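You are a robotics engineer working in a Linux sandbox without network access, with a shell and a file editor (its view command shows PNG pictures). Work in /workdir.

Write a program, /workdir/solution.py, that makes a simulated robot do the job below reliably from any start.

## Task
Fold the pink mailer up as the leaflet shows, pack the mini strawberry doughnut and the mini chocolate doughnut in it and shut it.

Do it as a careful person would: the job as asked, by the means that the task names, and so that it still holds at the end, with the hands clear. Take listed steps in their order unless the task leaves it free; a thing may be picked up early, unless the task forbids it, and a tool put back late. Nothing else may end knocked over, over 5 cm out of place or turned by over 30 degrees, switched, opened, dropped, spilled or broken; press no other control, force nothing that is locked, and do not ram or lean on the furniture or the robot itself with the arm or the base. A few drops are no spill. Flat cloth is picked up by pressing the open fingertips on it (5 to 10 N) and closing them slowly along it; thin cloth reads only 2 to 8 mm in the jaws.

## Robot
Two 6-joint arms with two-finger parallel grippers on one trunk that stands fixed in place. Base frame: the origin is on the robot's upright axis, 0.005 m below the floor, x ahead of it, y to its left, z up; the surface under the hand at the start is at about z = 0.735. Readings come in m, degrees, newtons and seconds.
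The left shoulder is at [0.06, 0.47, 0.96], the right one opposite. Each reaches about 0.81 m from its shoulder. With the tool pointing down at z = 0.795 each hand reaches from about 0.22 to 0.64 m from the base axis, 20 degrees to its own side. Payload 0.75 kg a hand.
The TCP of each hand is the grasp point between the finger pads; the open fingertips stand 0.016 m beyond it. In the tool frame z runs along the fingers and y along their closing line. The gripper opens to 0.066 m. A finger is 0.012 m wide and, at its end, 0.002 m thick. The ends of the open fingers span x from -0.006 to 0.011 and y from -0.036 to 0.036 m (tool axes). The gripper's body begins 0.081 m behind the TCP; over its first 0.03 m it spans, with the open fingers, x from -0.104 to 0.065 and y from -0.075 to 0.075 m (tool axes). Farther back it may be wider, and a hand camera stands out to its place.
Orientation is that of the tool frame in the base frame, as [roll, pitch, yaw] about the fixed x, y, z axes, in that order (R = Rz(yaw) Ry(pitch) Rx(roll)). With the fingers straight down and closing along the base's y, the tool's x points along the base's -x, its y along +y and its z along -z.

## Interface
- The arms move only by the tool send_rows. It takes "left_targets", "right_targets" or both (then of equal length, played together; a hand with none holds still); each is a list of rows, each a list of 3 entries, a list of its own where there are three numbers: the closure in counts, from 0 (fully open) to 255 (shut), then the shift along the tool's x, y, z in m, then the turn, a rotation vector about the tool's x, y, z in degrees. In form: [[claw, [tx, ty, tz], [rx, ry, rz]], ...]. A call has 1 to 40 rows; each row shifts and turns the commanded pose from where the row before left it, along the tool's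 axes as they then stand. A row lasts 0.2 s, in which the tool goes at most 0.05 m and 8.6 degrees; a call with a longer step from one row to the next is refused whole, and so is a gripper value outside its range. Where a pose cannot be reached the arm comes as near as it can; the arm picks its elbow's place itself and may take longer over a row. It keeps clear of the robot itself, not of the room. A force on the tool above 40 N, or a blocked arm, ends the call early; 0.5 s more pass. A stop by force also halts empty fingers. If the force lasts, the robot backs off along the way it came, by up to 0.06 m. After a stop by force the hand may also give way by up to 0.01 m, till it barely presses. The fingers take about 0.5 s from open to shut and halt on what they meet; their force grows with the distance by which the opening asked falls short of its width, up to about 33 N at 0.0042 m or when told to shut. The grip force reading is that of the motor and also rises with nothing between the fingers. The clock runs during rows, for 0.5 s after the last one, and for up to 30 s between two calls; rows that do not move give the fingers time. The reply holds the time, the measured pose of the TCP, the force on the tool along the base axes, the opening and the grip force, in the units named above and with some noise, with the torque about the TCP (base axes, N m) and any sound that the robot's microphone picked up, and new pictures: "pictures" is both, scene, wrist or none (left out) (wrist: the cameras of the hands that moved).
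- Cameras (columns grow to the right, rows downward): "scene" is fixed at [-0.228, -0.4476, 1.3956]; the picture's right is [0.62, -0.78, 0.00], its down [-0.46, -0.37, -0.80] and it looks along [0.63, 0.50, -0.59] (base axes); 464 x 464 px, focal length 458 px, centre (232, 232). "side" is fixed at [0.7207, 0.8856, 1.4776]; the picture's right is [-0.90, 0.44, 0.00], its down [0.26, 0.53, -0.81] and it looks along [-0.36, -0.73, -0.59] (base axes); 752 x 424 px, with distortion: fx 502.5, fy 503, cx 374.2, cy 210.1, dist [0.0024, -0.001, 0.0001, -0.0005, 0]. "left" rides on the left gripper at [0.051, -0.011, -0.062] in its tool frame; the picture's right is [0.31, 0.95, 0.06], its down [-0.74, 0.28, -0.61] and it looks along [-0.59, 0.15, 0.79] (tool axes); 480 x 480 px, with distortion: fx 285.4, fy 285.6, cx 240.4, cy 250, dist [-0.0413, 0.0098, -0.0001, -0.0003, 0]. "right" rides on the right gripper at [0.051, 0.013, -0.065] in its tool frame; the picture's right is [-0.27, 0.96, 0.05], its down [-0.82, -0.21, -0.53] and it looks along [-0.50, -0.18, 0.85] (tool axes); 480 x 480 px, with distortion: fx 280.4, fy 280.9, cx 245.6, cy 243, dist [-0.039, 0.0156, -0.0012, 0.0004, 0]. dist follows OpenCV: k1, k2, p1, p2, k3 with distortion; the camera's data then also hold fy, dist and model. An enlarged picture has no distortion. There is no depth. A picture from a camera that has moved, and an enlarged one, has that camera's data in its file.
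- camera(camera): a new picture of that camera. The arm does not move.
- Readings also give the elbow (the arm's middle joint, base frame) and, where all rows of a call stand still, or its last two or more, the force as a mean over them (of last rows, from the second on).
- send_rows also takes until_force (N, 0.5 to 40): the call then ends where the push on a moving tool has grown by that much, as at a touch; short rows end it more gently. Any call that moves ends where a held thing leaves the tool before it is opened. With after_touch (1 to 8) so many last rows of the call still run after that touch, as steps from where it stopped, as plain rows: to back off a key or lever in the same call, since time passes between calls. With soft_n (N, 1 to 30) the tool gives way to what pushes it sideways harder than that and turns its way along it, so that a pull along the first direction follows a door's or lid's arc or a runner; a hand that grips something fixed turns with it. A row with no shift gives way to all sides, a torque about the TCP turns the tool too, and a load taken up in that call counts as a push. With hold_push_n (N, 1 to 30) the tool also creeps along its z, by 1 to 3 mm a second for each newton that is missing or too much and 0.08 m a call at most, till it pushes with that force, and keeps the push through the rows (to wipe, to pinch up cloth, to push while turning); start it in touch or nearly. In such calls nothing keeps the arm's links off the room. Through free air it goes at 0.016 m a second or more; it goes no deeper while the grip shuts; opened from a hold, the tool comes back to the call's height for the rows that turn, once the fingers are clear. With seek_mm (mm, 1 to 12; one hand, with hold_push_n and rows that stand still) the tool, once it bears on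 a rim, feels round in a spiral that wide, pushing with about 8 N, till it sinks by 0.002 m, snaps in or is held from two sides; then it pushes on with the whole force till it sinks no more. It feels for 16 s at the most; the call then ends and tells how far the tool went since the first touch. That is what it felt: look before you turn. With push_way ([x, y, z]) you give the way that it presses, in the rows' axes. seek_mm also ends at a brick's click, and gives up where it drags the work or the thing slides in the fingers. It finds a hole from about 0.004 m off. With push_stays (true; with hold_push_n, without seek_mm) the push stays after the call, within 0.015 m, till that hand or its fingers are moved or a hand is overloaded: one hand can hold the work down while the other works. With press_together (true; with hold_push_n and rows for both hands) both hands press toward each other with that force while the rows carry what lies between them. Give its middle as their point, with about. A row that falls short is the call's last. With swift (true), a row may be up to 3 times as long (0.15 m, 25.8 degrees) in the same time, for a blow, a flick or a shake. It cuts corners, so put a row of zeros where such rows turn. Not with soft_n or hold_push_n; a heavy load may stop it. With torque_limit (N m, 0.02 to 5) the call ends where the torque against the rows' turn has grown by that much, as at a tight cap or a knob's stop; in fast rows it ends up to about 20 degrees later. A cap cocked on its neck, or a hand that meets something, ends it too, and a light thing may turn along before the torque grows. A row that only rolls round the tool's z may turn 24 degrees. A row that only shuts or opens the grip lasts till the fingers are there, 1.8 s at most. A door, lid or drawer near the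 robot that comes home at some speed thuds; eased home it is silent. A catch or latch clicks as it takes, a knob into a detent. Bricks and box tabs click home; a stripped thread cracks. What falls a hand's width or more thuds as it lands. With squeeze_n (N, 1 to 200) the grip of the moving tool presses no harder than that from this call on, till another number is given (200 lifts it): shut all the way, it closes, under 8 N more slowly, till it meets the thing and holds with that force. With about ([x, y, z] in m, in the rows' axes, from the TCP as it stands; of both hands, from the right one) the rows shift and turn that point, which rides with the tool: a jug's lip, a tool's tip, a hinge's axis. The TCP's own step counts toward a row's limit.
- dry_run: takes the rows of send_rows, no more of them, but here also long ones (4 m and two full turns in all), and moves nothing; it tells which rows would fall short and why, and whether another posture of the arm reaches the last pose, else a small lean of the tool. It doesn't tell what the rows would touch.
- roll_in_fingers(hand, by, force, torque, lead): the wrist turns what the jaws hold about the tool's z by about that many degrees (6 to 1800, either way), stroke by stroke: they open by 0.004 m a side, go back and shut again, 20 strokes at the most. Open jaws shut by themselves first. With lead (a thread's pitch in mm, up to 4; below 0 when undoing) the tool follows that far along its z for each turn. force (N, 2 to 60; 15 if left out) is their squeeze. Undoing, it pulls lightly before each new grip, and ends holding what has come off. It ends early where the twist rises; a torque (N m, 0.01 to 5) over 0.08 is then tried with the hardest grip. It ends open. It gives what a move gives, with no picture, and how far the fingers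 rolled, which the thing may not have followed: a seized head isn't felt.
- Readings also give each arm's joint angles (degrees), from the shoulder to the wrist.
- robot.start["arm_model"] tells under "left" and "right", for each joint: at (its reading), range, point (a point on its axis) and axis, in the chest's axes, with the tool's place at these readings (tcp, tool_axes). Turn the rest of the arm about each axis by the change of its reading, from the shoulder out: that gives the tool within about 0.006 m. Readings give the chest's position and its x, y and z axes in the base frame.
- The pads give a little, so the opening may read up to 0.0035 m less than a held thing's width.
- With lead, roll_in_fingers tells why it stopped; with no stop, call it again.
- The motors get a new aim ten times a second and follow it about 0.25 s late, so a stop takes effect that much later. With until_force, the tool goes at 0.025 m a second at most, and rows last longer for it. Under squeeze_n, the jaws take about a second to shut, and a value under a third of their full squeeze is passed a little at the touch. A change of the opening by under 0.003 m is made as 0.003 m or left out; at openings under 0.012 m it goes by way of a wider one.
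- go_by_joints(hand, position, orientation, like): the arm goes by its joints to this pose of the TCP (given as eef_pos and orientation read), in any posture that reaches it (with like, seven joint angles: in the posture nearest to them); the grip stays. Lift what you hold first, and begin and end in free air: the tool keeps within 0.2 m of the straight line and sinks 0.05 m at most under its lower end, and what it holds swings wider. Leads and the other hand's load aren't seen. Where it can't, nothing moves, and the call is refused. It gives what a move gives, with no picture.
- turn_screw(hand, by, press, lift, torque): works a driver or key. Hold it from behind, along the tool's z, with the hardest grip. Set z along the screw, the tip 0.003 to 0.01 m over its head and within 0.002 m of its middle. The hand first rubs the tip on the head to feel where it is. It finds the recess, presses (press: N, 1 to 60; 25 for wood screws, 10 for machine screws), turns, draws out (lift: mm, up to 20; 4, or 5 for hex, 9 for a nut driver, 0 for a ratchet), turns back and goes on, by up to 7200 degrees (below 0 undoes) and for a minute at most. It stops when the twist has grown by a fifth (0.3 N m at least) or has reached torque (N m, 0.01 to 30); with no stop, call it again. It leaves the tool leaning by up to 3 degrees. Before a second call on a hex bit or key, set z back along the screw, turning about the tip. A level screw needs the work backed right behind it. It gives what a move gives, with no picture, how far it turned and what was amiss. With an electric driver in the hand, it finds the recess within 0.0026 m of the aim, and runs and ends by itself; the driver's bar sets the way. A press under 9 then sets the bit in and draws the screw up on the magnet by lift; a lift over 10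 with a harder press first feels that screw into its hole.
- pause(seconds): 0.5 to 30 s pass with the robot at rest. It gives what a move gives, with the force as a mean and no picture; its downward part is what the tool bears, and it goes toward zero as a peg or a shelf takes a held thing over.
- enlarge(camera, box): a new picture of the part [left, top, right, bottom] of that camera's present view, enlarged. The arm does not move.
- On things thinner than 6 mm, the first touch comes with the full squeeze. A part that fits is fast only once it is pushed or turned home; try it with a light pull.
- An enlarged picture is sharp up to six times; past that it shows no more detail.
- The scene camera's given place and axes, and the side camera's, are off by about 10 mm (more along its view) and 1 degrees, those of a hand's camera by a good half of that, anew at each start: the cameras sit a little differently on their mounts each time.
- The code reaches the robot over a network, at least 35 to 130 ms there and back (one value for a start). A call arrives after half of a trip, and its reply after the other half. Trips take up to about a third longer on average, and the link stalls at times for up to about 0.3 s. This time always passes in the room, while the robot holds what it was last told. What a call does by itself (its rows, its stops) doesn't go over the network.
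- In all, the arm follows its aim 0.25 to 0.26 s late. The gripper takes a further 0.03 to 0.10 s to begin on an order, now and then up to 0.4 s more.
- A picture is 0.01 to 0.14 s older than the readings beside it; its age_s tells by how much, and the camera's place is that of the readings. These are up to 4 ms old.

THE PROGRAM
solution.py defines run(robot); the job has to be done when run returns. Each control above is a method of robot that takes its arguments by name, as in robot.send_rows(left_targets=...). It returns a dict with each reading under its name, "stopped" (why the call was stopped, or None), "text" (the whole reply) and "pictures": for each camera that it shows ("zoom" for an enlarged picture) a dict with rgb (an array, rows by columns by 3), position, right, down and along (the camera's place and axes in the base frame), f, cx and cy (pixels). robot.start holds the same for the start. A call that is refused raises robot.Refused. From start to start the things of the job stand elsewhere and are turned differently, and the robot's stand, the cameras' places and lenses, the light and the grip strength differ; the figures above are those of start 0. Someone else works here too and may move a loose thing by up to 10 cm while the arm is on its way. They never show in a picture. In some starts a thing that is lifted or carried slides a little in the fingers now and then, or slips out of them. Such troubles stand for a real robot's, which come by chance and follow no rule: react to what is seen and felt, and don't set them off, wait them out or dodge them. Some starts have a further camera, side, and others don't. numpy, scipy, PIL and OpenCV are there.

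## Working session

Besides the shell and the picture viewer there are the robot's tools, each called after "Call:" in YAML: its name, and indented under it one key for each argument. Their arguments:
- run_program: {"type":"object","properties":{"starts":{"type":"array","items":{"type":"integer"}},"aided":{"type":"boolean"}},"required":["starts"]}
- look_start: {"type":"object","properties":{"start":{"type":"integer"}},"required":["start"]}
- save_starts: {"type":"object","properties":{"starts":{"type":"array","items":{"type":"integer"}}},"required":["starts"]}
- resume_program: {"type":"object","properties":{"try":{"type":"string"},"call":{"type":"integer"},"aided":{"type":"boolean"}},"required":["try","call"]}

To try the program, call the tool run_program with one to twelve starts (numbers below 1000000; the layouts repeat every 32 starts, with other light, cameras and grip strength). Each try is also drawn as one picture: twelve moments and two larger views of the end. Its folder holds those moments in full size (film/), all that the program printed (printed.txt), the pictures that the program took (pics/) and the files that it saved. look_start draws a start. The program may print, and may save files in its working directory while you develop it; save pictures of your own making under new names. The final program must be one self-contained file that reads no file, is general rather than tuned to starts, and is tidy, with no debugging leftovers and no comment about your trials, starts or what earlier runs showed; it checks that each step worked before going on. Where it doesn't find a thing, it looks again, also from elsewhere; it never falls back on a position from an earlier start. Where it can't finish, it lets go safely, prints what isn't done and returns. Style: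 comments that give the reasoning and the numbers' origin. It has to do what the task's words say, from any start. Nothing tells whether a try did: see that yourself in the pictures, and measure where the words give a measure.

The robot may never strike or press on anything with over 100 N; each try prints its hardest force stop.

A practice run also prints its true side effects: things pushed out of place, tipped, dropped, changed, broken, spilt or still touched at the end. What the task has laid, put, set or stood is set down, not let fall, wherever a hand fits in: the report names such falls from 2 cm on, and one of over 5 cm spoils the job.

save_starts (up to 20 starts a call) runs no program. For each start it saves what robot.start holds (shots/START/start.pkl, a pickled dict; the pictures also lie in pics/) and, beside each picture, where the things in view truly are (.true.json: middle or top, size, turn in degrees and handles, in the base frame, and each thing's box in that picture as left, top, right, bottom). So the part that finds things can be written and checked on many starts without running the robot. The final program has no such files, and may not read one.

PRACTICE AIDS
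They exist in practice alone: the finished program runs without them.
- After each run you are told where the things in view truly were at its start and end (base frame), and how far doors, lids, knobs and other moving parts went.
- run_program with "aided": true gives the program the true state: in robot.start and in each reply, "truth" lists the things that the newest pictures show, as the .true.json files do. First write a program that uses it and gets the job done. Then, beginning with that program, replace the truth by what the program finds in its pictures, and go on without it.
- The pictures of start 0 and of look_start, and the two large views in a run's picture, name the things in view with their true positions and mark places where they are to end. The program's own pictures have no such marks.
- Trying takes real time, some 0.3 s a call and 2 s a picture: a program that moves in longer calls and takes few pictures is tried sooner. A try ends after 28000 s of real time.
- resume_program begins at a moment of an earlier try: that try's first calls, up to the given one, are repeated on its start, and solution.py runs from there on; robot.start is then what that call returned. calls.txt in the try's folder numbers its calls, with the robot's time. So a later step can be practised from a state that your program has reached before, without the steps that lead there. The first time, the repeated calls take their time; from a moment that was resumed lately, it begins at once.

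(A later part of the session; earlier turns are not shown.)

```bash
cd /workdir; cat dev/go; cat dev/bad; cat dev/lg
```

```text
#!/bin/sh
# dev/go "args of chain"
(cat /workdir/dev/x.py; echo "def run(robot): chain(robot,$1)") | /workdir/dev/mk
#!/bin/bash
# dev/bad RUN : troubles of each start
cd /workdir; for d in $(ls -d runs/$1_start* | sed 's/.*start//' | sort -n); do echo "== $d ($((d%32))) $(grep SAVED runs/$1_start$d/log.txt | tail -1)"; dev/lg $1 $d | grep -E 'PRINT|Trouble|Error|^shove [-0-9]|thud|force' | cut -c1-150 | uniq -c | sed 's/^ *//; s/^1 //; s/PRINT//' | head -${2:-8}; done
#!/bin/sh
# dev/lg RUN START : compact log
sed 's/  */ /g; s/\[ /[/g; s/ \]/]/g; s/\. / /g; s/\.\]/]/g; s/Trying again: //; s/achieve:[0-9]* < //g; s/; the commanded pose.*//; s/stopped in row/row/; s/the held thing left the tool/LEFT/' /workdir/runs/$1_start$2/log.txt
```

```bash
cd /workdir && cat src/a_geom.py src/b_arm.py
```

```text
"""Folds the pink mailer, packs the two doughnuts and shuts the lid.

Lengths are in mm and angles in degrees (joint angles in radians) unless a name says otherwise.
"""
import re
from collections import namedtuple
from contextlib import suppress
from functools import lru_cache
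from heapq import heappop, heappush
from itertools import islice, product

import cv2
import numpy as np
from scipy.ndimage import gaussian_filter, gaussian_filter1d
from scipy.optimize import least_squares
from scipy.spatial.transform import Rotation

X, Y, Z = np.eye(3)
NO_FORCE = (0, 0, 0)


class Trouble(Exception):
    """A step cannot be done, or did not work."""


def vec(*values):
    return np.array(values, float)


def unit(v):
    return np.asarray(v, float) / np.linalg.norm(v)


def turn(axis, degrees):
    return spin(axis, np.radians(degrees))


def spin(axis, radians):
    x, y, z = axis
    k = np.array([[0, -z, y], [z, 0, -x], [-y, x, 0]], float)
    return np.eye(3) + np.sin(radians) * k + (1 - np.cos(radians)) * k @ k


def turn_between(r0, r1):
    """Rotation vector (degrees, in r0's axes) that leads from r0 to r1."""
    return Rotation.from_matrix(r0.T @ r1).as_rotvec(degrees=True)


class Pose:
    """A rigid motion; calling it moves points."""

    def __init__(self, p=(0, 0, 0), r=np.eye(3)):
        self.p, self.r = np.asarray(p, float), r

    def __call__(self, points):
        return np.asarray(points, float) @ self.r.T + self.p

    def __mul__(self, other):
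        return Pose(self(other.p), self.r @ other.r)

    def inverse(self):
        return Pose(-self.p @ self.r, self.r.T)


def small_motion(six):
    return Pose(six[:3], cv2.Rodrigues(np.radians(six[3:]))[0])


def aim(azimuth, dip, roll=0, lean=0):
    """Tool orientation that points along `azimuth`, `dip` below the level.

    At roll 0 the jaws close level and the hand camera hangs below. `lean` then tips
    the whole hand toward -x.
    """
    level = np.column_stack([-Z, Y, X])
    return turn(Y, -lean) @ turn(Z, azimuth) @ turn(Y, dip) @ level @ turn(Z, roll)


# ---------------------------------------------------------------- arms

# Link sizes, from robot.start["arm_model"].
UPPER_ARM = vec(59.55, 0, 300)
FOREARM, WRIST_TO_TCP = 300.0, 200.0
ELBOW_STRAIGHT = np.arctan2(UPPER_ARM[0], UPPER_ARM[2])
# The joints' ranges, less a margin for the offsets that commands are given.
Q_LOW = np.radians([-170, -100, 15, -170, -100, -170])
Q_HIGH = np.radians([170, 68, 175, 170, 123, 170])
FINGERTIP = vec(2.1, 0, 16)  # the middle between the finger ends, in the tool frame
OPEN = 66.0
# The joints give way like springs (N mm per radian), so a force is had by aiming beyond.
JOINT_STIFFNESS = 1e3 * vec(100, 265, 227, 25, 80, 10)

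# The hand as boxes, from the fingertips: rail, camera, bracket, body and wrist.
HAND_BOXES = np.array([((-27, 23), (-75, 75), (-127, -97)), ((42, 63), (-22, 22), (-97, -77)),
                       ((-114, -62), (-25, 25), (-160, -110)), ((-37, 33), (-35, 35), (-236, -127))], float)
HAND_POINTS = np.vstack([np.stack(np.meshgrid(*[np.linspace(*span, 4) for span in box]), -1).reshape(-1, 3)
                         for box in HAND_BOXES] + [np.zeros(3)])
# The hand camera's place, from the fingertips, and the middle of the part of its view that the fingers leave free.
CAMERA, SIGHT = vec(49, 0, -80), vec(-0.42, 0, 0.9)
# The plate that carries the arms overhangs the table: its front, underside and top.
PLATE_FRONT, PLATE_LOW, PLATE_TOP = 168, 785, 833

# Ways round an obstacle for the left hand, shortest first.
DETOURS = sorted((vec(*d) for d in product((0, -60, -120, 60), (0, 70, 140), (0, 50, 110))), key=np.linalg.norm)

Step = namedtuple("Step", "q width force")


class Arm:
    """Kinematics of one arm, its errors, and what it was last told."""

    def __init__(self, name, reading):
        self.name = name
        self.side = 1 if name == "left" else -1
        self.shoulder = vec(60, 470 * self.side, 960.2)
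        self.q_error = np.zeros(6)  # true joint angles less the read ones
        self.base_error = np.zeros(3)
        self.camera_error = np.zeros(6)
        self.palette = None  # for each colour in this hand's pictures, how likely it is the mailer's
        self.now = Step(self.read(reading), 1e3 * reading[name + "_width"], np.zeros(3))
        self.loaded = False  # whether it holds a doughnut
        self.command = self.now.q
        self.last_moved = self.now.q
        self.heading = np.zeros(6)  # the way in which each joint last moved

    def links(self, q):
        """The pose of each link at its joint, then that of the TCP."""
        waist = Pose(self.shoulder, spin(Z, q[0]))
        upper = waist * Pose(r=spin(Y, q[1]))
        elbow = upper * Pose(UPPER_ARM, spin(Y, q[2]))
        forearm = elbow * Pose(FOREARM * Z, spin(Z, q[3]))
        wrist = forearm * Pose(r=spin(Y, q[4]))
        flange = wrist * Pose(r=spin(Z, q[5]))
        return waist, upper, elbow, forearm, wrist, flange, flange * Pose(WRIST_TO_TCP * Z)

    def tcp(self, q):
        return self.links(q)[-1]

    def inverse(self, tcp, flipped=False):
        """Joint angles for a TCP pose, with the wrist bent the usual way or flipped."""
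        w = tcp.p - WRIST_TO_TCP * tcp.r[:, 2] - self.shoulder
        upper = np.linalg.norm(UPPER_ARM)
        far = min(np.linalg.norm(w), upper + FOREARM - 0.01)
        slope = np.arctan2(np.hypot(w[0], w[1]), w[2])
        q0 = np.arctan2(w[1], w[0])
        q1 = slope - np.arccos((upper**2 + far**2 - FOREARM**2) / (2 * upper * far)) - ELBOW_STRAIGHT
        q2 = slope + np.arccos((FOREARM**2 + far**2 - upper**2) / (2 * FOREARM * far)) - q1
        m = (spin(Z, q0) @ spin(Y, q1 + q2)).T @ tcp.r
        q3, q4, q5 = np.arctan2(m[1, 2], m[0, 2]), np.arccos(min(m[2, 2], 1)), np.arctan2(m[2, 1], -m[2, 0])
        if flipped:
            q3, q4, q5 = q3 - np.copysign(np.pi, q3), -q4, q5 - np.copysign(np.pi, q5)
        return vec(q0, q1, q2, q3, q4, q5)

    def read(self, reading):
        """Joint angles of a reading; the pose is given with more digits than the angles are."""
        r = Rotation.from_euler("xyz", reading[self.name + "_orientation"], degrees=True).as_matrix()
        tcp = Pose(1e3 * np.array(reading[self.name + "_eef_pos"]), r)
        return self.inverse(tcp, flipped=reading[self.name + "_joint angles"][5] < 0)

    def as_read(self, q):
        d, m = np.degrees(q), -self.side
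        return [m * d[0], d[1], 0.0, d[2], m * d[3], d[4], m * d[5]]

    def true_tcp(self, q):
        return Pose(self.base_error) * self.tcp(q + self.q_error)

    def tip(self, q):
        """Where the fingertips truly are when the joints read q."""
        return self.true_tcp(q) * Pose(FINGERTIP)

    def solve(self, tip, flipped=False):
        tcp = Pose(-self.base_error) * tip * Pose(-FINGERTIP)
        q = self.inverse(tcp, flipped) - self.q_error
        if (q < Q_LOW).any() or (q > Q_HIGH).any():
            raise Trouble(f"the {self.name} hand cannot reach {tip.p.round()} (joints {np.degrees(q).round()})")
        return q

    def between(self, start, goal, stride=1):
        """Even steps of the joints, each short enough for `stride` rows."""
        count = 1 + int(np.abs(goal - start).max() / np.radians(10 * stride))
        while True:
            qs = np.linspace(start, goal, count + 1)
            tcps = [self.tcp(q) for q in qs]
            excess = max(max(np.linalg.norm(b.p - a.p) / 25, np.linalg.norm(turn_between(a.r, b.r)) / 5.5)
                         for a, b in zip(tcps, tcps[1:])) / stride
            if excess < 1:
                return qs[1:]
            count = 1 + int(count * excess)

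    def joint_torques(self, links, point, force, joints=6):
        axes = (Z, Y, Y, Z, Y, Z)
        return vec(*[np.cross(point - link.p, force) @ link.r @ axis * (j < joints)
                     for j, (link, axis) in enumerate(zip(links, axes))])

    def aim_for(self, step):
        """The joint command under which the arm comes to rest at step.q, pushing with step.force."""
        q, links = step.q, self.links(step.q)
        # Each link's mass (kg) and its centre; they give the sag and the load-dependent friction.
        masses = ((1, 0.79, (20, 0, 226)), (2, 0.32, (0, 0, 106)), (3, 0.41, (0, 0, -49)),
                  (4, 0.2, (0, 0, 70)), (5, 0.6, (-25, 0, 110)))
        weight = 1e-3 * sum(self.joint_torques(links, links[k](c), -9.81 * m * Z, k + 1) for k, m, c in masses)
        sag = vec(0, 0.172, 0.15, 0.5, 0, 0) * weight
        friction = vec(0.17, 0.55 + 0.068 * abs(weight[1]), 0.45, 0.24, 0.26, 0.2)
        change = q - self.last_moved
        moves = (np.abs(change) > 1e-3) | (change * self.heading > 0)
        self.heading = np.where(moves, np.sign(change), self.heading)
        self.last_moved = np.where(moves, q, self.last_moved)
        push = self.joint_torques(links, links[-1](FINGERTIP), step.force) / JOINT_STIFFNESS
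        return q + np.radians(friction * self.heading - sag) + push

    def row(self, step):
        """The row that leads from the last command to this step."""
        before = self.tcp(self.command)
        self.command, self.now = self.aim_for(step), step
        after = self.tcp(self.command)
        closure = float(np.clip(255 * (1 - step.width / OPEN), 0, 255))
        return [closure, (1e-3 * (after.p - before.p) @ before.r).tolist(), turn_between(before.r, after.r).tolist()]


def adjoin(q, other):
    """Whether the joints get from one pose to a near one without one of them having to swing round."""
    return np.abs(q - other).max() < 1


def hand_gap(tip, width, points):
    """How far a hand, with its tapering fingers and what may be between them, keeps from the points."""
    half = width / 2
    fingers = [((-x, x), (-y, y), z) for x, y, z in (
        (max(half, 9), half + 6, (-25, 0)), (19, half + 20, (-60, -25)), (28, half + 28, (-97, -60)))]
    boxes, local = np.vstack([HAND_BOXES, fingers]), tip.inverse()(points)[:, None]
    return np.maximum(boxes[..., 0] - local, local - boxes[..., 1]).max(2).min()


def plate_gap(points):
    return np.maximum(points[:, 0] - PLATE_FRONT, points[:, 2] - PLATE_TOP).min()


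def leaflet_gap(leaflet, points):
    """How far points are from the leaflet, an A3 sheet that leans back by 27 degrees."""
    x, y, z = leaflet.inverse()(points).T
    return np.max([0.45 * z - 0.89 * x, np.abs(y) - 210, z - 265], axis=0)


class Rig:
    """Plays joint paths on the robot. things() gives the table's height and points on what stands on it."""

    def __init__(self, robot, things):
        self.robot = robot
        self.reading = robot.start
        self.arms = {1: Arm("left", robot.start), -1: Arm("right", robot.start)}
        self.leaflet = self.table_sides = None
        self.things = things

    def room(self, arm, q):
        """How far a hand keeps from the leaflet and from the robot's plate.

        The robot itself refuses to come within about 10 mm of its plate, going by its readings.
        """
        true, read = arm.tip(q)(HAND_POINTS), arm.tcp(q)(HAND_POINTS + FINGERTIP)
        gap = min(plate_gap(true), plate_gap(read) - 9)
        return min(gap, leaflet_gap(self.leaflet, true).min()) if self.leaflet else gap

    def on_table(self, points):
        """How far points are inside the table's edges; it runs from 440 mm before the leaflet to 160 mm behind."""
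        x, y, _ = self.leaflet.inverse()(points).T
        return np.min([x + 440, 160 - x, y - self.table_sides[0], self.table_sides[1] - y], axis=0)

    def clearance(self, arm, width):
        """A function of the joint angles: how far the hand then keeps from everything."""
        table, points = self.things()
        other = self.arms[-arm.side]
        points = np.vstack([points, other.tip(other.now.q)(HAND_POINTS)])

        def gap(q):
            tip = arm.tip(q)
            return min(self.room(arm, q), hand_gap(tip, width, points), tip(HAND_POINTS)[:, 2].min() - table)

        return gap

    def route(self, arm, goal, width):
        """Joint angles that lead to the goal 20 mm clear of everything, by the shortest detour that is needed."""
        start, gap = arm.now.q, self.clearance(arm, width)
        needed, best = min(20, gap(start) - 3, gap(goal) - 3), (-np.inf, None)
        for offset, share in product(DETOURS, (0.5, 0.2, 0.8)):
            via = start + share * (goal - start)
            try:
                via = arm.solve(Pose(offset * (1, arm.side, 1)) * arm.tip(via), via[4] < 0) if offset.any() else via
            except Trouble:
                continue
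            qs, least = np.vstack([arm.between(start, via, 2), arm.between(via, goal, 2)]), np.inf
            for q in qs:
                least = min(least, gap(q))
                if least <= best[0]:
                    break
            else:
                best = least, via
            if best[0] >= needed:
                break
        return np.vstack([arm.between(start, best[1]), arm.between(best[1], goal)])

    def call(self, control, **arguments):
        try:
            self.reading = control(**arguments)
        except self.robot.Refused as refusal:
            raise Trouble(f"a move was refused: {refusal}") from None

    def sync(self, arm):
        """Rows are relative and their errors add up; an absolute move makes the command known again."""
        tcp = arm.tcp(arm.command)
        self.call(self.robot.go_by_joints, hand=arm.name, position=(1e-3 * tcp.p).tolist(),
                  orientation=Rotation.from_matrix(tcp.r).as_euler("xyz", degrees=True).tolist(),
                  like=arm.as_read(arm.command))

    def play(self, paths, **options):
        """paths: {arm: steps}. One more row at the end lets the joints arrive."""
        done, count = 0, 1 + max(len(path) for path in paths.values())
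        while done < count:
            batch = range(done, min(done + 40, count))
            rows = {arm.name + "_targets": [arm.row(path[min(i, len(path) - 1)]) for i in batch]
                    for arm, path in paths.items()}
            self.call(self.robot.send_rows, **rows, **options)
            text, stopped = self.reading["text"], self.reading["stopped"]
            if not stopped and "out of reach" not in text:
                done = batch.stop
                continue
            for arm in paths:
                arm.command = arm.read(self.reading)
                arm.now = Step(arm.command, arm.now.width, np.zeros(3))
                self.sync(arm)
            # Card that brushes both fingers counts as held, so it may "leave the tool" harmlessly.
            row = re.search(r"stopped in row (\d+).*left the tool", text)
            if not row:
                raise Trouble(f"a move was cut short: {stopped or 'out of reach'}")
            for arm in paths:
                if arm.loaded:
                    arm.loaded = False
                    raise Trouble("a doughnut has slipped out")
            done += int(row.group(1))

    def width(self, arm):
        return 1e3 * self.reading[arm.name + "_width"]


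class To(namedtuple("To", "p r width force finger", defaults=(None, None, None, None, 0))):
    """A waypoint; what is left out stays as it is.

    p is the middle between the fingertips, or with finger = +1 or -1 the end of the pad
    on that side of the tool's y. force is what the hand is to push with.
    """

    def middle(self, r, width):
        return vec(*self.p) - r[:, 1] * self.finger * width / 2

    def moved(self, offset):
        return self._replace(p=vec(*self.p) + offset)

    def back(self, distance, width=None):
        """The same pose drawn back along the fingers, without the push."""
        return self._replace(p=vec(*self.p) - distance * self.r[:, 2], force=NO_FORCE,
                             width=self.width if width is None else width)


def sighting(target, azimuth, dip, distance, roll=0, lean=0):
    """The waypoint from which the hand camera sees a point from that far."""
    r = aim(azimuth, dip, roll, lean)
    return To(vec(*target) - r @ (CAMERA + distance * SIGHT), r, OPEN)


class Hand:
    """An arm as seen from a frame on the table.

    With mirror = -1 the frame's y is turned round, so that a move written for the left
    side of the mailer serves the right side too.
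    """

    def __init__(self, rig, arm, frame, mirror):
        self.rig, self.arm, self.frame = rig, arm, frame
        self.flip = np.diag([1.0, mirror, 1.0])

    def to_base(self, p, r):
        return self.frame() * Pose(self.flip @ p, self.flip @ r @ self.flip)

    def from_base(self, pose):
        local = self.frame().inverse() * pose
        return Pose(self.flip @ local.p, self.flip @ local.r @ self.flip)

    def pose(self):
        return self.from_base(self.arm.tip(self.arm.now.q))

    def measured(self):
        return self.from_base(self.arm.tip(self.arm.read(self.rig.reading)))

    def solve(self, p, r, flipped, margin=-3):
        tip = self.to_base(p, r)
        q = self.arm.solve(tip, flipped)
        if self.rig.room(self.arm, q) < margin:
            raise Trouble(f"the {self.arm.name} hand has no room at {tip.p.round()}")
        return q

    def gap(self, way):
        """How far the hand keeps from everything at a waypoint."""
        return self.rig.clearance(self.arm, way.width)(self.solve(way.middle(way.r, way.width), way.r, False))

    def joints(self, way, flipped=False):
        """The joint angles for a waypoint if the hand reaches it with some room to spare, else None."""
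        try:
            q = self.solve(way.middle(way.r, way.width or 0), way.r, flipped, margin=6)
        except Trouble:
            return None
        return q if np.all((q > Q_LOW + 0.03) & (q < Q_HIGH - 0.03)) and abs(q[4]) > 0.2 else None

    def can(self, way, flipped=False):
        return self.joints(way, flipped) is not None

    def path(self, ways, pace):
        """Steps along straight lines through the waypoints, `pace` mm a row at most."""
        last, here, steps = self.arm.now, self.pose(), []
        for way in ways:
            r = here.r if way.r is None else way.r
            width = last.width if way.width is None else way.width
            p = here.p if way.p is None else way.middle(r, width)
            force = last.force if way.force is None else self.frame().r @ self.flip @ way.force
            swing = turn_between(here.r, r)
            count = int(np.ceil(max(1, np.linalg.norm(p - here.p) / pace, np.linalg.norm(swing) / 5,
                                    np.linalg.norm(force - last.force) / 6,
                                    abs(way.finger * (width - last.width)) / 6)))
            q = last.q
            for t in np.arange(1, count + 1) / count:
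                between = here.r @ Rotation.from_rotvec(t * swing, degrees=True).as_matrix()
                q, before = self.solve(here.p + t * (p - here.p), between, q[4] < 0), q
                if not adjoin(q, before):
                    raise Trouble(f"the {self.arm.name} wrist would have to flip over")
                steps.append(Step(q, last.width + t * (width - last.width), last.force + t * (force - last.force)))
            last, here = steps[-1], Pose(p, r)
        return steps

    def move(self, *ways, pace=8, dwell=0.0, **options):
        steps = self.path(ways, pace)
        self.rig.play({self.arm: steps + steps[-1:] * round(dwell / 0.2)}, **options)

    def move_to_first(self, places, pace, **options):
        """Goes straight to the first of the places that it can get to, if there is one."""
        for place in places:
            try:
                steps = self.path([To(place)], pace)
            except Trouble:
                continue
            self.rig.play({self.arm: steps}, **options)
            return

    def travel(self, way, flipped=False):
        """Goes through free air, with all joints turning evenly."""
        start = self.arm.now
        width = start.width if way.width is None else way.width
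        goal = self.solve(way.middle(way.r, width), way.r, flipped)
        steps = [Step(q, width, np.zeros(3)) for q in self.rig.route(self.arm, goal, max(width, self.width()))]
        if flipped != (start.q[4] < 0):
            # Rows cannot tell the two bends of the wrist apart, so the straight wrist is passed by an absolute move.
            self.rig.play({self.arm: [start] + [step for step in steps if step.q[4] * np.sign(goal[4]) < -0.2]})
            steps = [step for step in steps if step.q[4] * np.sign(goal[4]) > 0.2] or steps[-1:]
            self.arm.row(steps[0])
            self.rig.sync(self.arm)
        self.rig.play({self.arm: steps})
        self.rig.sync(self.arm)

    def lane(self, start, goal):
        """Level waypoints for a held doughnut, round what stands on the table and off its brink; none if there is no way.

        This is an A* search in steps of 25 mm and 15 degrees, in which every mm of missing room costs 8 mm of way.
        """
        def way(node):
            return To(start.p + (*node[:2], 0), turn(Z, node[2]) @ start.r)

        gap, last = self.rig.clearance(self.arm, 54), self.joints(goal)
        seen, queue = {}, [(0, 0, [(0, 0, 0)])]
        while queue and len(seen) < 4000 and last is not None:
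            _, cost, nodes = heappop(queue)
            if nodes[-1] in seen:
                continue
            here = way(nodes[-1])
            q = seen[nodes[-1]] = self.joints(here)
            if q is None or not adjoin(q, seen[nodes[-2:][0]]):
                continue
            room, brink = gap(q), self.rig.on_table(self.arm.tip(q).p)
            if room < 4 or brink < 10:
                continue
            left = np.linalg.norm(goal.p - here.p) + np.linalg.norm(turn_between(here.r, goal.r))
            if left < 26 and adjoin(q, last):
                return [way(node) for node in nodes] + [goal]
            cost += 8 * max(15 - room, (70 - brink) / 4, 0)
            for step in product((-25, 0, 25), (-25, 0, 25), (-15, 0, 15)):
                total = cost + np.linalg.norm(step)
                heappush(queue, (total + 2 * left, total, nodes + [tuple(np.add(nodes[-1], step))]))
        return []

    def in_place(self):
        """The hand is normally within 7 mm of its aim; more means that it is blocked or has slipped off."""
        return np.linalg.norm(self.measured().p - self.pose().p) < 10

    def check_place(self):
        if not self.in_place():
            raise Trouble(f"the {self.arm.name} hand is blocked or has slipped off")

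    def shift(self, offset, **options):
        self.move(To(force=NO_FORCE), To(self.pose().p + offset), **options)

    def width(self):
        return self.rig.width(self.arm)
```

```bash
cd /workdir && cat src/c_mailer.py src/e_find.py src/f_bench.py
```

```text
# ---------------------------------------------------------------- the mailer

# The mailer's frame lies on the table under the middle of its floor: u points to the lid,
# v to the left. The sizes were measured on rectified pictures of the flat blank.
CARD = 2.7
FLOOR_U, FLOOR_V = 47.4, 93.2
EAR_V, EAR_END = 89.85, 133.7
TOP_V, INNER_V, INNER_END = 164.3, 171.15, 240.7
LID_U, FLAP_U, FLAP_END, WING_V = 118.5, 210.0, 275.8, 82.0
BLANK_MIDDLE = vec(50, 0, 0)  # its centre of area

Panel = namedtuple("Panel", "parent pivot axis outline")


def both_halves(half):
    return half + [(u, -v) for u, v in half[::-1] if v]


def make_panels():
    """Panels by name, parents first. Names of paired panels carry their side, +1 for the left."""
    panels = {
        "floor": Panel(None, (0, 0), Z, both_halves([(-FLOOR_U, FLOOR_V), (FLOOR_U, FLOOR_V)])),
        "front": Panel("floor", (-FLOOR_U, 0), Y, both_halves(
            [(-107.5, 0), (-109.1, 5.8), (-113, 9.6), (-118.4, 11.2), (-118.4, EAR_V), (-FLOOR_U, EAR_V)])),
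        "back": Panel("floor", (FLOOR_U, 0), -Y, both_halves([(FLOOR_U, EAR_V), (LID_U, EAR_V)])),
        "lid": Panel("back", (LID_U, 0), -Y, both_halves([(LID_U, WING_V), (FLAP_U, WING_V)])),
        "flap": Panel("lid", (FLAP_U, 0), -Y, both_halves(
            [(FLAP_U, 78), (253.5, 77.9), (261.2, 76.4), (268.5, 72), (274, 64), (FLAP_END, 55)])),
    }
    ear = [(50.9, EAR_V), (50.9, 129.3), (55, EAR_END), (100.7, EAR_END), (115.4, 108.8), (116.5, EAR_V)]
    wing = [(122, WING_V), (122.8, 93), (126, 103.5), (130, 111), (139.5, 124.7), (148, 134),
            (160.3, 144.5), (181.8, 144.6), (204.8, WING_V)]
    inner = [(-45, INNER_V), (-42, INNER_END), (-10.4, INNER_END), (-8.1, 243.8),
             (8.1, 243.8), (10.4, INNER_END), (42, INNER_END), (45, INNER_V)]
    for side in (1, -1):
        for name, parent, hinge, outline in (
                ("front ear", "front", EAR_V, [(-u, v) for u, v in ear]),
                ("back ear", "back", EAR_V, ear),
                ("wing", "lid", WING_V, wing),
                ("outer", "floor", FLOOR_V, [(-49.2, FLOOR_V), (-49.2, TOP_V), (49.2, TOP_V), (49.2, FLOOR_V)]),
                ("top", ("outer", side), TOP_V, [(-45, TOP_V), (-45, INNER_V), (45, INNER_V), (45, TOP_V)]),
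                ("inner", ("top", side), INNER_V, inner)):
            panels[name, side] = Panel(parent, (0, side * hinge), side * X, [(u, side * v) for u, v in outline])
    return panels


PANELS = make_panels()


@lru_cache(256)
def crease(name, angle):
    """The motion of a panel against its parent; creases turn about the middle of the card."""
    panel = PANELS[name]
    pivot, r = vec(*panel.pivot, CARD / 2), turn(panel.axis, angle)
    return Pose(pivot - r @ pivot, r)


def frame_at(place):
    return Pose(vec(*place[:3]), turn(Z, place[3]))


class Mailer:
    """Where the mailer lies and how far each crease is folded."""

    def __init__(self, place):
        self.place = vec(*place)  # x, y, z and yaw
        self.rock = np.zeros(6)  # a fit may let it tip a little off the table
        self.angles = dict.fromkeys(PANELS, 0.0)

    def frame(self):
        return frame_at(self.place)

    def panel_poses(self):
        """For each panel, the motion from its place in the flat blank to the base frame."""
        poses = {None: self.frame() * small_motion(self.rock)}
        for name, panel in PANELS.items():
            poses[name] = poses[panel.parent] * crease(name, self.angles[name])
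        del poses[None]
        return poses


# ---------------------------------------------------------------- finding the things

def pinkest_point(views, table):
    """The middle of the largest pink area on the table."""
    grid = table_grid((400, 0, table), (320, 600), 10)
    pink = cv2.GaussianBlur(from_above(views, grid, lambda view: view.pink), (0, 0), 7)
    return grid.reshape(-1, 3)[pink.argmax()]


def table_grid(centre, half, cell):
    xs, ys = (np.arange(-h, h + cell / 2, cell) for h in half)
    return np.stack(np.meshgrid(xs, ys, [0.0], indexing="ij"), -1)[:, :, 0] + centre


def from_above(views, grid, measure):
    """The mean over the views of an image that is made of each, at the grid's points; 0 where none sees them."""
    total, weight = 0, 1e-3
    for view in views:
        pixels = view.project(grid)
        shows = sample(view.open, pixels) > 0.99
        total, weight = total + shows * sample(measure(view), pixels), weight + shows
    return (total / weight).astype(np.float32)


def find_blank(views, table):
    """The flat blank, to a centimetre or two."""
    middle, tries = pinkest_point(views, table), []
    # The robot's plate may hide the near part of the blank, so it is also looked for 90 mm nearer.
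    for yaw, nearer in product(range(-150, 181, 30), (0, 90)):
        mailer = Mailer((*middle - nearer * X - turn(Z, yaw) @ BLANK_MIDDLE, yaw))
        tries.append((climb(mailer, views, unknowns(mailer.place, 30, 30, 0, 12)), mailer))
    mailer = max(tries, key=lambda t: t[0])[1]
    mailer.place[3] = (mailer.place[3] + 180) % 360 - 180
    for view in views:
        align(mailer, view)
    if max(support(mailer, [view]) for view in views) < 0.5:
        raise Trouble("the flat blank is not found")
    return mailer


def align(mailer, view, reaches=(45, 35, 25, 15, 8, 4, 3)):
    """Nudges one view until the blank shows where it is thought to lie."""
    return fit(mailer, [view], unknowns(view.nudge, 15, 15, 15, 4, 4, 4), reaches)


def calibrate(mailer, views):
    """Finds the arms' errors and the blank's place from views of it; tells how many served each arm at least.

    The spreads follow the robot's description: the hands lie some mm and 2 to 6 degrees from
    where they are read, their cameras about 5 mm and half a degree from where they are given.
    """
    arms, matches = dict.fromkeys(view.arm for view in views), {}
    for view in views:
        align(mailer, view)
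    for arm in arms:
        learn_palette(mailer, [view for view in views if view.arm is arm])
    for view in views:
        found = align(mailer, view, (25, 15, 8, 4, 3))
        if support(mailer, [view]) > 0.7:
            matches.update(found)
        view.nudge[:] = 0
    sightings = min(sum(view.arm is arm for view in matches) for arm in arms)
    if sightings < 4:
        raise Trouble("the flat blank is not seen well enough")
    free = unknowns(mailer.place, 30, 30, 15, 10)
    for arm in arms:
        for errors, spreads in ((arm.q_error, np.radians([0.7, 0.7, 0.7, 2, 1.3, 2])), (arm.base_error, (3, 3, 3)),
                                (arm.camera_error, (4, 4, 8, 0.4, 0.4, 0.4))):
            errors[:] = 0
            free += unknowns(errors, *spreads)
    for noise in (10, 2, 0.5):
        adjust(mailer, matches, free, noise, rounds=2)
    # One place explains all the views only if nobody has moved the blank between them.
    if sum(np.median(np.abs(misfit(mailer, view, edges))) > 1.5 for view, edges in matches.items()) > 2:
        raise Trouble("the views of the blank do not agree")
    for arm in arms:
        learn_palette(mailer, [view for view in matches if view.arm is arm])
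    return sightings


def refit(mailer, views, unsure):
    """Lays the model on the views, where it was or else up to 100 mm away. Tells whether it fits."""
    def settle(shift, spread):
        trial = Mailer(mailer.place + (*shift, 0, 0))
        trial.angles.update(mailer.angles)
        loose = unknowns(trial.place, spread, spread, 0, spread / 3) + [Unknown(trial.angles, k, 20) for k in unsure]
        firm = [Unknown(trial.angles, k, 3) for k in PANELS if k != "floor" and k not in unsure]
        firm += unknowns(trial.rock, 0, 0, ROCK/2, ROCK, ROCK)
        climb(trial, views, loose)
        fit(trial, views, loose + firm, (14, 10, 7, 4, 3))
        for name in unsure:
            scan(trial, views, name, mailer.angles[name])
        fit(trial, views, loose + firm, (4, 3, 2))
        return support(trial, views), trial

    tries = [settle((0, 0), 10)]
    if tries[0][0] < 0.6:
        tries += [settle(80 * turn(Z, angle)[:2, 0], 30) for angle in range(0, 360, 60)]
    share, best = max(tries, key=lambda t: t[0])
    refit.share = share
    if share < 0.5:
        return False
    mailer.place[:] = best.place
    mailer.angles.update(best.angles)
    return True


def yellowness(view):
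    red, green, blue = view.rgb.transpose(2, 0, 1)
    return np.minimum(red, 1.25 * green) - blue


def whiteness(view):
    darker = view.rgb[..., :2].min(2)
    return np.clip((darker - 85) / 60, 0, 1) * (1 - view.pink)


def find_leaflet(mailer, views):
    """The frame of the leaflet's foot, x into it: a white band 420 mm long with the table before and beside it."""
    middle, best = mailer.frame()(BLANK_MIDDLE), (0.25, None)
    table = from_above(views, table_grid(middle, (700, 700), 5), whiteness)
    for yaw in range(-50, 51, 2):
        frame = Pose(middle, turn(Z, yaw))
        grid = frame(table_grid((310, 0, 0), (190, 500), 5))
        white = sample(table, (grid - middle + 700)[..., 1::-1] / 5)
        band, patch = cv2.blur(white, (84, 3)), cv2.blur(white, (6, 3))
        beside = np.roll(patch, 49, 1) + np.roll(patch, -49, 1)
        score = (band - np.roll(band, 3, 0) - 0.25 * beside)[3:, 49:-49]
        if score.max() > best[0]:
            best = score.max(), Pose(grid[3:, 49:-49].reshape(-1, 3)[score.argmax()], frame.r) * Pose(-7.5 * X)
    if not best[1]:
        raise Trouble("the leaflet is not found")
    return best[1]


def find_table_sides(views, leaflet):
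    """Where the table ends to the right and to the left, along the leaflet's y: two steps in hue, 800 mm apart."""
    grid = leaflet(table_grid((-170, 0, 0), (160, 600), 4))
    bare = from_above(views, grid, lambda view: 1 - view.pink) > 0.7
    hue = np.dstack([from_above(views, grid, lambda view: np.log(view.rgb[..., c] / view.rgb[..., 1])) for c in (0, 2)])
    ys = np.linspace(-600, 600, bare.shape[1])
    alike = np.linalg.norm(hue - np.median(hue[bare & (np.abs(ys) < 290)], axis=0), axis=2) < 0.15
    rise = gaussian_filter1d((alike & bare).sum(0) / (bare.sum(0) + 1), 3, order=1)
    right = ys[np.argmax(rise[:-200] - rise[200:])]
    return right, right + 800


def doughnut_spots(mailer, views, leaflet):
    """Yellow spots of a doughnut's size on the table round the mailer, the clearest first."""
    cell, middle = 4, mailer.frame()(BLANK_MIDDLE)
    grid = table_grid((450, 0, middle[2] + 20), (300, 600), cell)
    yellow = cv2.morphologyEx(from_above(views, grid, yellowness), cv2.MORPH_CLOSE, np.ones((4, 4)))
    yellow = cv2.GaussianBlur(yellow, (0, 0), 8 / cell)
    around = [np.roll(yellow, np.rint(48 / cell * turn(Z, a)[:2, 0]).astype(int), (0, 1)) for a in range(0, 360, 30)]
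    score = yellow - np.sort(around, 0)[-2]
    score[np.linalg.norm(grid - middle, axis=2) > 540] = 0
    if mailer.angles["front"] > 45:
        score[(np.abs(mailer.frame().inverse()(grid))[..., :2] < (FLOOR_U, FLOOR_V)).all(2)] = 0
    behind = leaflet.inverse()(grid)
    score[(behind[..., 0] > 0) & (np.abs(behind[..., 1]) < 210 + behind[..., 0])] = 0
    peaks = (score == cv2.dilate(score, np.ones((15, 15)))) & (score > 8)
    return [spot - 20 * Z for spot in grid[peaks][np.argsort(-score[peaks])]]


Doughnut = namedtuple("Doughnut", "p yaw")  # the middle of its foot, and the way to a flat side of its pack


def warmth(red, green, blue):
    return red - blue


def lack_of_blue(red, green, blue):
    """Tells dough and chocolate from the card, however dark it is in the box."""
    return 100 * np.log(green / blue)


def paleness(red, green, blue):
    return np.log(blue**2 / red)


def measure_doughnut(views, near, cue=warmth, least=0.3):
    """The doughnut within 30 mm of a point, from close views; None if no rim shows as clearly as `least` (of 1).

    Seen from above it is a disc of 25 mm radius, 18 mm over the table. The pale corners
    of its square pack stand out from it, 5 mm lower, to a radius of 35 mm.
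    """
    def seen(points, measure):
        return np.mean([sample(measure(*view.rgb.transpose(2, 0, 1)), view.project(points)) for view in views], axis=0)

    grid = table_grid(near + 18 * Z, (60, 60), 1)
    slopes = np.stack(np.gradient(cv2.GaussianBlur(seen(grid, cue), (0, 0), 1)), -1)
    slopes /= np.linalg.norm(slopes, axis=2, keepdims=True) + 4
    offset = table_grid((0, 0, 0), (30, 30), 1)[..., :2].astype(np.float32)
    radius = np.linalg.norm(offset, axis=2, keepdims=True) + 1e-9
    ring = np.exp(-0.5 * (radius - 24.5)**2)
    score = -cv2.matchTemplate(slopes, ring * offset / radius, cv2.TM_CCORR) / ring.sum()
    centre = grid[30:-30, 30:-30].reshape(-1, 3)[score.argmax()]
    spokes = centre - 5 * Z + np.array([[turn(Z, a)[:, 0] * r for r in range(29, 42)] for a in range(0, 360, 3)])
    pale = seen(spokes, paleness)
    corner = np.clip(pale[:, :5].mean(1) - pale[:, -4:].mean(1), 0, 0.5).reshape(4, -1).mean(0)
    yaw = 45 + 3.0 * gaussian_filter1d(corner, 2, mode="wrap").argmax()
    return Doughnut(centre - 18 * Z, yaw) if score.max() > least else None


# ---------------------------------------------------------------- looking and letting go

TABLE_GUESS = 735  # from the robot's description; the true height comes with the calibration
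# Views of the whole table from above the leaflet's top: fingertip place, azimuth and dip, for the left hand.
SURVEY = (((300, 260, 290), 0, 90), ((300, 170, 290), -20, 108), ((330, 200, 290), -50, 90), ((330, 400, 290), -30, 90))
WIDER_SURVEY = (((380, 330, 290), 30, 90), ((250, 150, 300), -20, 90), ((420, 300, 290), -90, 90))
# Views of the blank that between them turn every joint as far as the work will.
CALIBRATION = (((0, 60, 0), -90, 100, 330), ((0, 0, 0), -40, 85, 330), ((0, 100, 0), 0, 100, 260),
               ((60, 60, 0), -90, 85, 250, -90), ((40, 0, 0), -90, 55, 300, -90), ((30, 0, 0), -90, 65, 330),
               ((0, -80, 0), -90, 75, 260), ((0, 40, 0), -120, 75, 280), ((-30, 30, 0), -80, 60, 300, 90),
               ((-20, 20, 0), -85, 30, 380, 90), ((40, 0, 0), -95, 30, 380, -90))
# Where a free hand waits and watches, and where else it looks from when that is not enough.
WATCH = (sighting((35, 0, 50), -78, 64, 390), sighting((35, 0, 50), -55, 75, 400), sighting((35, 0, 50), -95, 52, 380))


class Bench:
    """Knows where the things are, and keeps that up to date."""

    def __init__(self, robot):
        self.rig = Rig(robot, self.things)
        self.mailer = None
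        self.place = self.side = None  # where the mailer is folded, and from which side its walls are
        self.sightings = 0  # on how many views the worse calibration of the two arms rests
        self.doughnuts = []  # those that still lie on the table
        self.at_work = set()  # the arms that are near the things

    def things(self):
        if not self.mailer:
            return TABLE_GUESS, np.zeros((0, 3))
        poses = list(self.mailer.panel_poses().values())
        card = [pose(np.insert(12 * np.argwhere(CHART[::12, ::12] == k) - 300, 2, 0, axis=1))
                for k, pose in enumerate(poses)]
        rims = [pose(EDGE_POINT[EDGE_PANEL == k][::3]) for k, pose in enumerate(poses)]
        packs = [doughnut.p + turn(Z, a) @ (30, 0, 22) for doughnut in self.doughnuts for a in range(0, 360, 45)]
        table, points = self.mailer.place[2], np.vstack(card + rims + packs)
        return table, points[points[:, 2] > table + 6]

    def hands(self, side):
        """The hand on that side of the mailer and the other one, seen as if it were the left side."""
        return [Hand(self.rig, self.rig.arms[s], self.mailer.frame, side) for s in (side, -side)]

    def hand_at(self, arm, origin):
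        """A hand seen from a point of the table, along the robot's axes, as if it were the left one."""
        return Hand(self.rig, arm, lambda: Pose(origin), arm.side)

    def picture(self, arm):
        return View(arm, {**self.rig.reading, **self.rig.robot.camera(camera=arm.name)})

    def survey(self, stations):
        """Pictures of the whole table. The first station keeps the hands apart, wherever they start."""
        hands, views = [self.hand_at(arm, TABLE_GUESS * Z) for arm in self.rig.arms.values()], []
        hands.sort(key=lambda hand: hand.pose().p[1])
        for place, azimuth, dip in stations:
            for hand in hands:
                hand.travel(To(place, aim(azimuth, dip), OPEN))
                views.append(self.picture(hand.arm))
        return views

    def find_and_calibrate(self, stations):
        """Finds the blank and the leaflet, and uses the blank's known outline to calibrate both arms."""
        overview = self.survey(stations)
        self.mailer = find_blank(overview, TABLE_GUESS)
        self.rig.leaflet = find_leaflet(self.mailer, overview)
        views = list(overview)
        for arm in self.rig.arms.values():
            hand = self.hand_at(arm, self.mailer.frame()(BLANK_MIDDLE))
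            for sight in CALIBRATION:
                way, low = sighting(*sight), sight[2] < 45
                if hand.can(way, low):
                    hand.travel(way, low)
                    views.append(self.picture(arm))
            self.hand_at(arm, TABLE_GUESS * Z).travel(To(SURVEY[-1][0], aim(*SURVEY[-1][1:])))
        self.sightings = calibrate(self.mailer, views)
        self.rig.leaflet = find_leaflet(self.mailer, overview)
        self.rig.table_sides = find_table_sides(overview, self.rig.leaflet)
        return overview

    def watch(self, arm, station=0):
        x, y, z, _ = self.mailer.place
        hand, way = self.hand_at(arm, vec(np.clip(x, 300, 400), y, z)), WATCH[station]
        if np.linalg.norm(hand.pose().p - way.p) > 15:
            hand.travel(way)

    def approach(self, hand, way, flipped=False):
        """Brings a hand from where it watches to the start of its work."""
        hand.travel(way, flipped)
        self.at_work.add(hand.arm)

    def withdraw(self, hand, width=None):
        """Lets go, backs out along the fingers and goes to watch."""
        hand = self.hands(hand.arm.side)[0]
        hand.move(To(force=NO_FORCE), To(width=width), dwell=0.4)
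        here = hand.pose()
        hand.move_to_first((here(-70 * Z), here(-30 * Z) + 40 * Z, here.p + 45 * Z), pace=12, squeeze_n=200)
        u, v, z = hand.pose().p
        hand.move_to_first(((min(u, 60), max(v, 230), max(z, 130)), (u, v, z + 60)), pace=25)
        self.at_work.discard(hand.arm)
        self.watch(hand.arm)

    def see(self, *unsure):
        """Measures the mailer's place and creases anew; the creases named may be far from what is expected."""
        views = []
        for station in range(len(WATCH)):
            for arm in self.rig.arms.values():
                if arm not in self.at_work:
                    self.watch(arm, station)
                    views.append(self.picture(arm))
            if refit(self.mailer, views, unsure):
                return
        raise Trouble("the mailer is not seen as it should be")

    def see_unmoved(self):
        """Makes sure that a hand has found the mailer where it was aiming."""
        before = self.mailer.place.copy()
        self.see()
        if np.linalg.norm(self.mailer.place - before) > 18:
            raise Trouble("the mailer has moved")

    def find_doughnuts(self, count, overview=None):
        """The doughnuts that lie on the table."""
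        if not count:
            return []
        for stations in (SURVEY, WIDER_SURVEY + SURVEY):
            spots = doughnut_spots(self.mailer, overview or self.survey(stations), self.rig.leaflet)
            found, overview = [], None
            for spot in spots[:count + 2]:
                doughnut = self.look_at_doughnut(spot)
                self.watch(self.nearer_arm(spot))
                if doughnut and all(np.linalg.norm(doughnut.p - other.p) > 40 for other in found):
                    found.append(doughnut)
                if len(found) == count:
                    return found
        raise Trouble("a doughnut is not found")

    def nearer_arm(self, point):
        return self.rig.arms[1 if point[1] > np.clip(self.mailer.place[1], -30, 30) else -1]

    def look_at_doughnut(self, near):
        """Measures a doughnut from two sides; the hand stays above it."""
        hand, views = self.hand_at(self.nearer_arm(near), near), []
        for azimuth, dip in ((-20, 95), (-80, 95), (-20, 70), (-60, 70), (-40, 55)):
            way = sighting((0, 0, 16), azimuth, dip, 215)
            if len(views) < 2 and hand.can(way):
                hand.travel(way)
                views.append(self.picture(hand.arm))
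        return measure_doughnut(views, near) if views else None

    def doughnut_under(self, hand, near):
        return measure_doughnut([self.picture(hand.arm)], near, least=0.2)

    def box_hand(self):
        """The hand that reaches into the box more easily."""
        return self.hands(1 if self.mailer.place[1] > 0 else -1)[0]

    def look_inside(self):
        """The doughnuts that lie in the open box."""
        hand, found = self.box_hand(), []
        self.approach(hand, sighting((-5, 0, 18), -90, 100, 230, lean=16))
        view = self.picture(hand.arm)
        self.at_work.discard(hand.arm)
        self.watch(hand.arm)
        for v in (33, -33, 0):
            doughnut = measure_doughnut([view], self.mailer.frame()((0, v, CARD)), lack_of_blue, 0.25)
            if doughnut and all(np.linalg.norm(doughnut.p - other.p) > 40 for other in found):
                found.append(doughnut)
        return found
```

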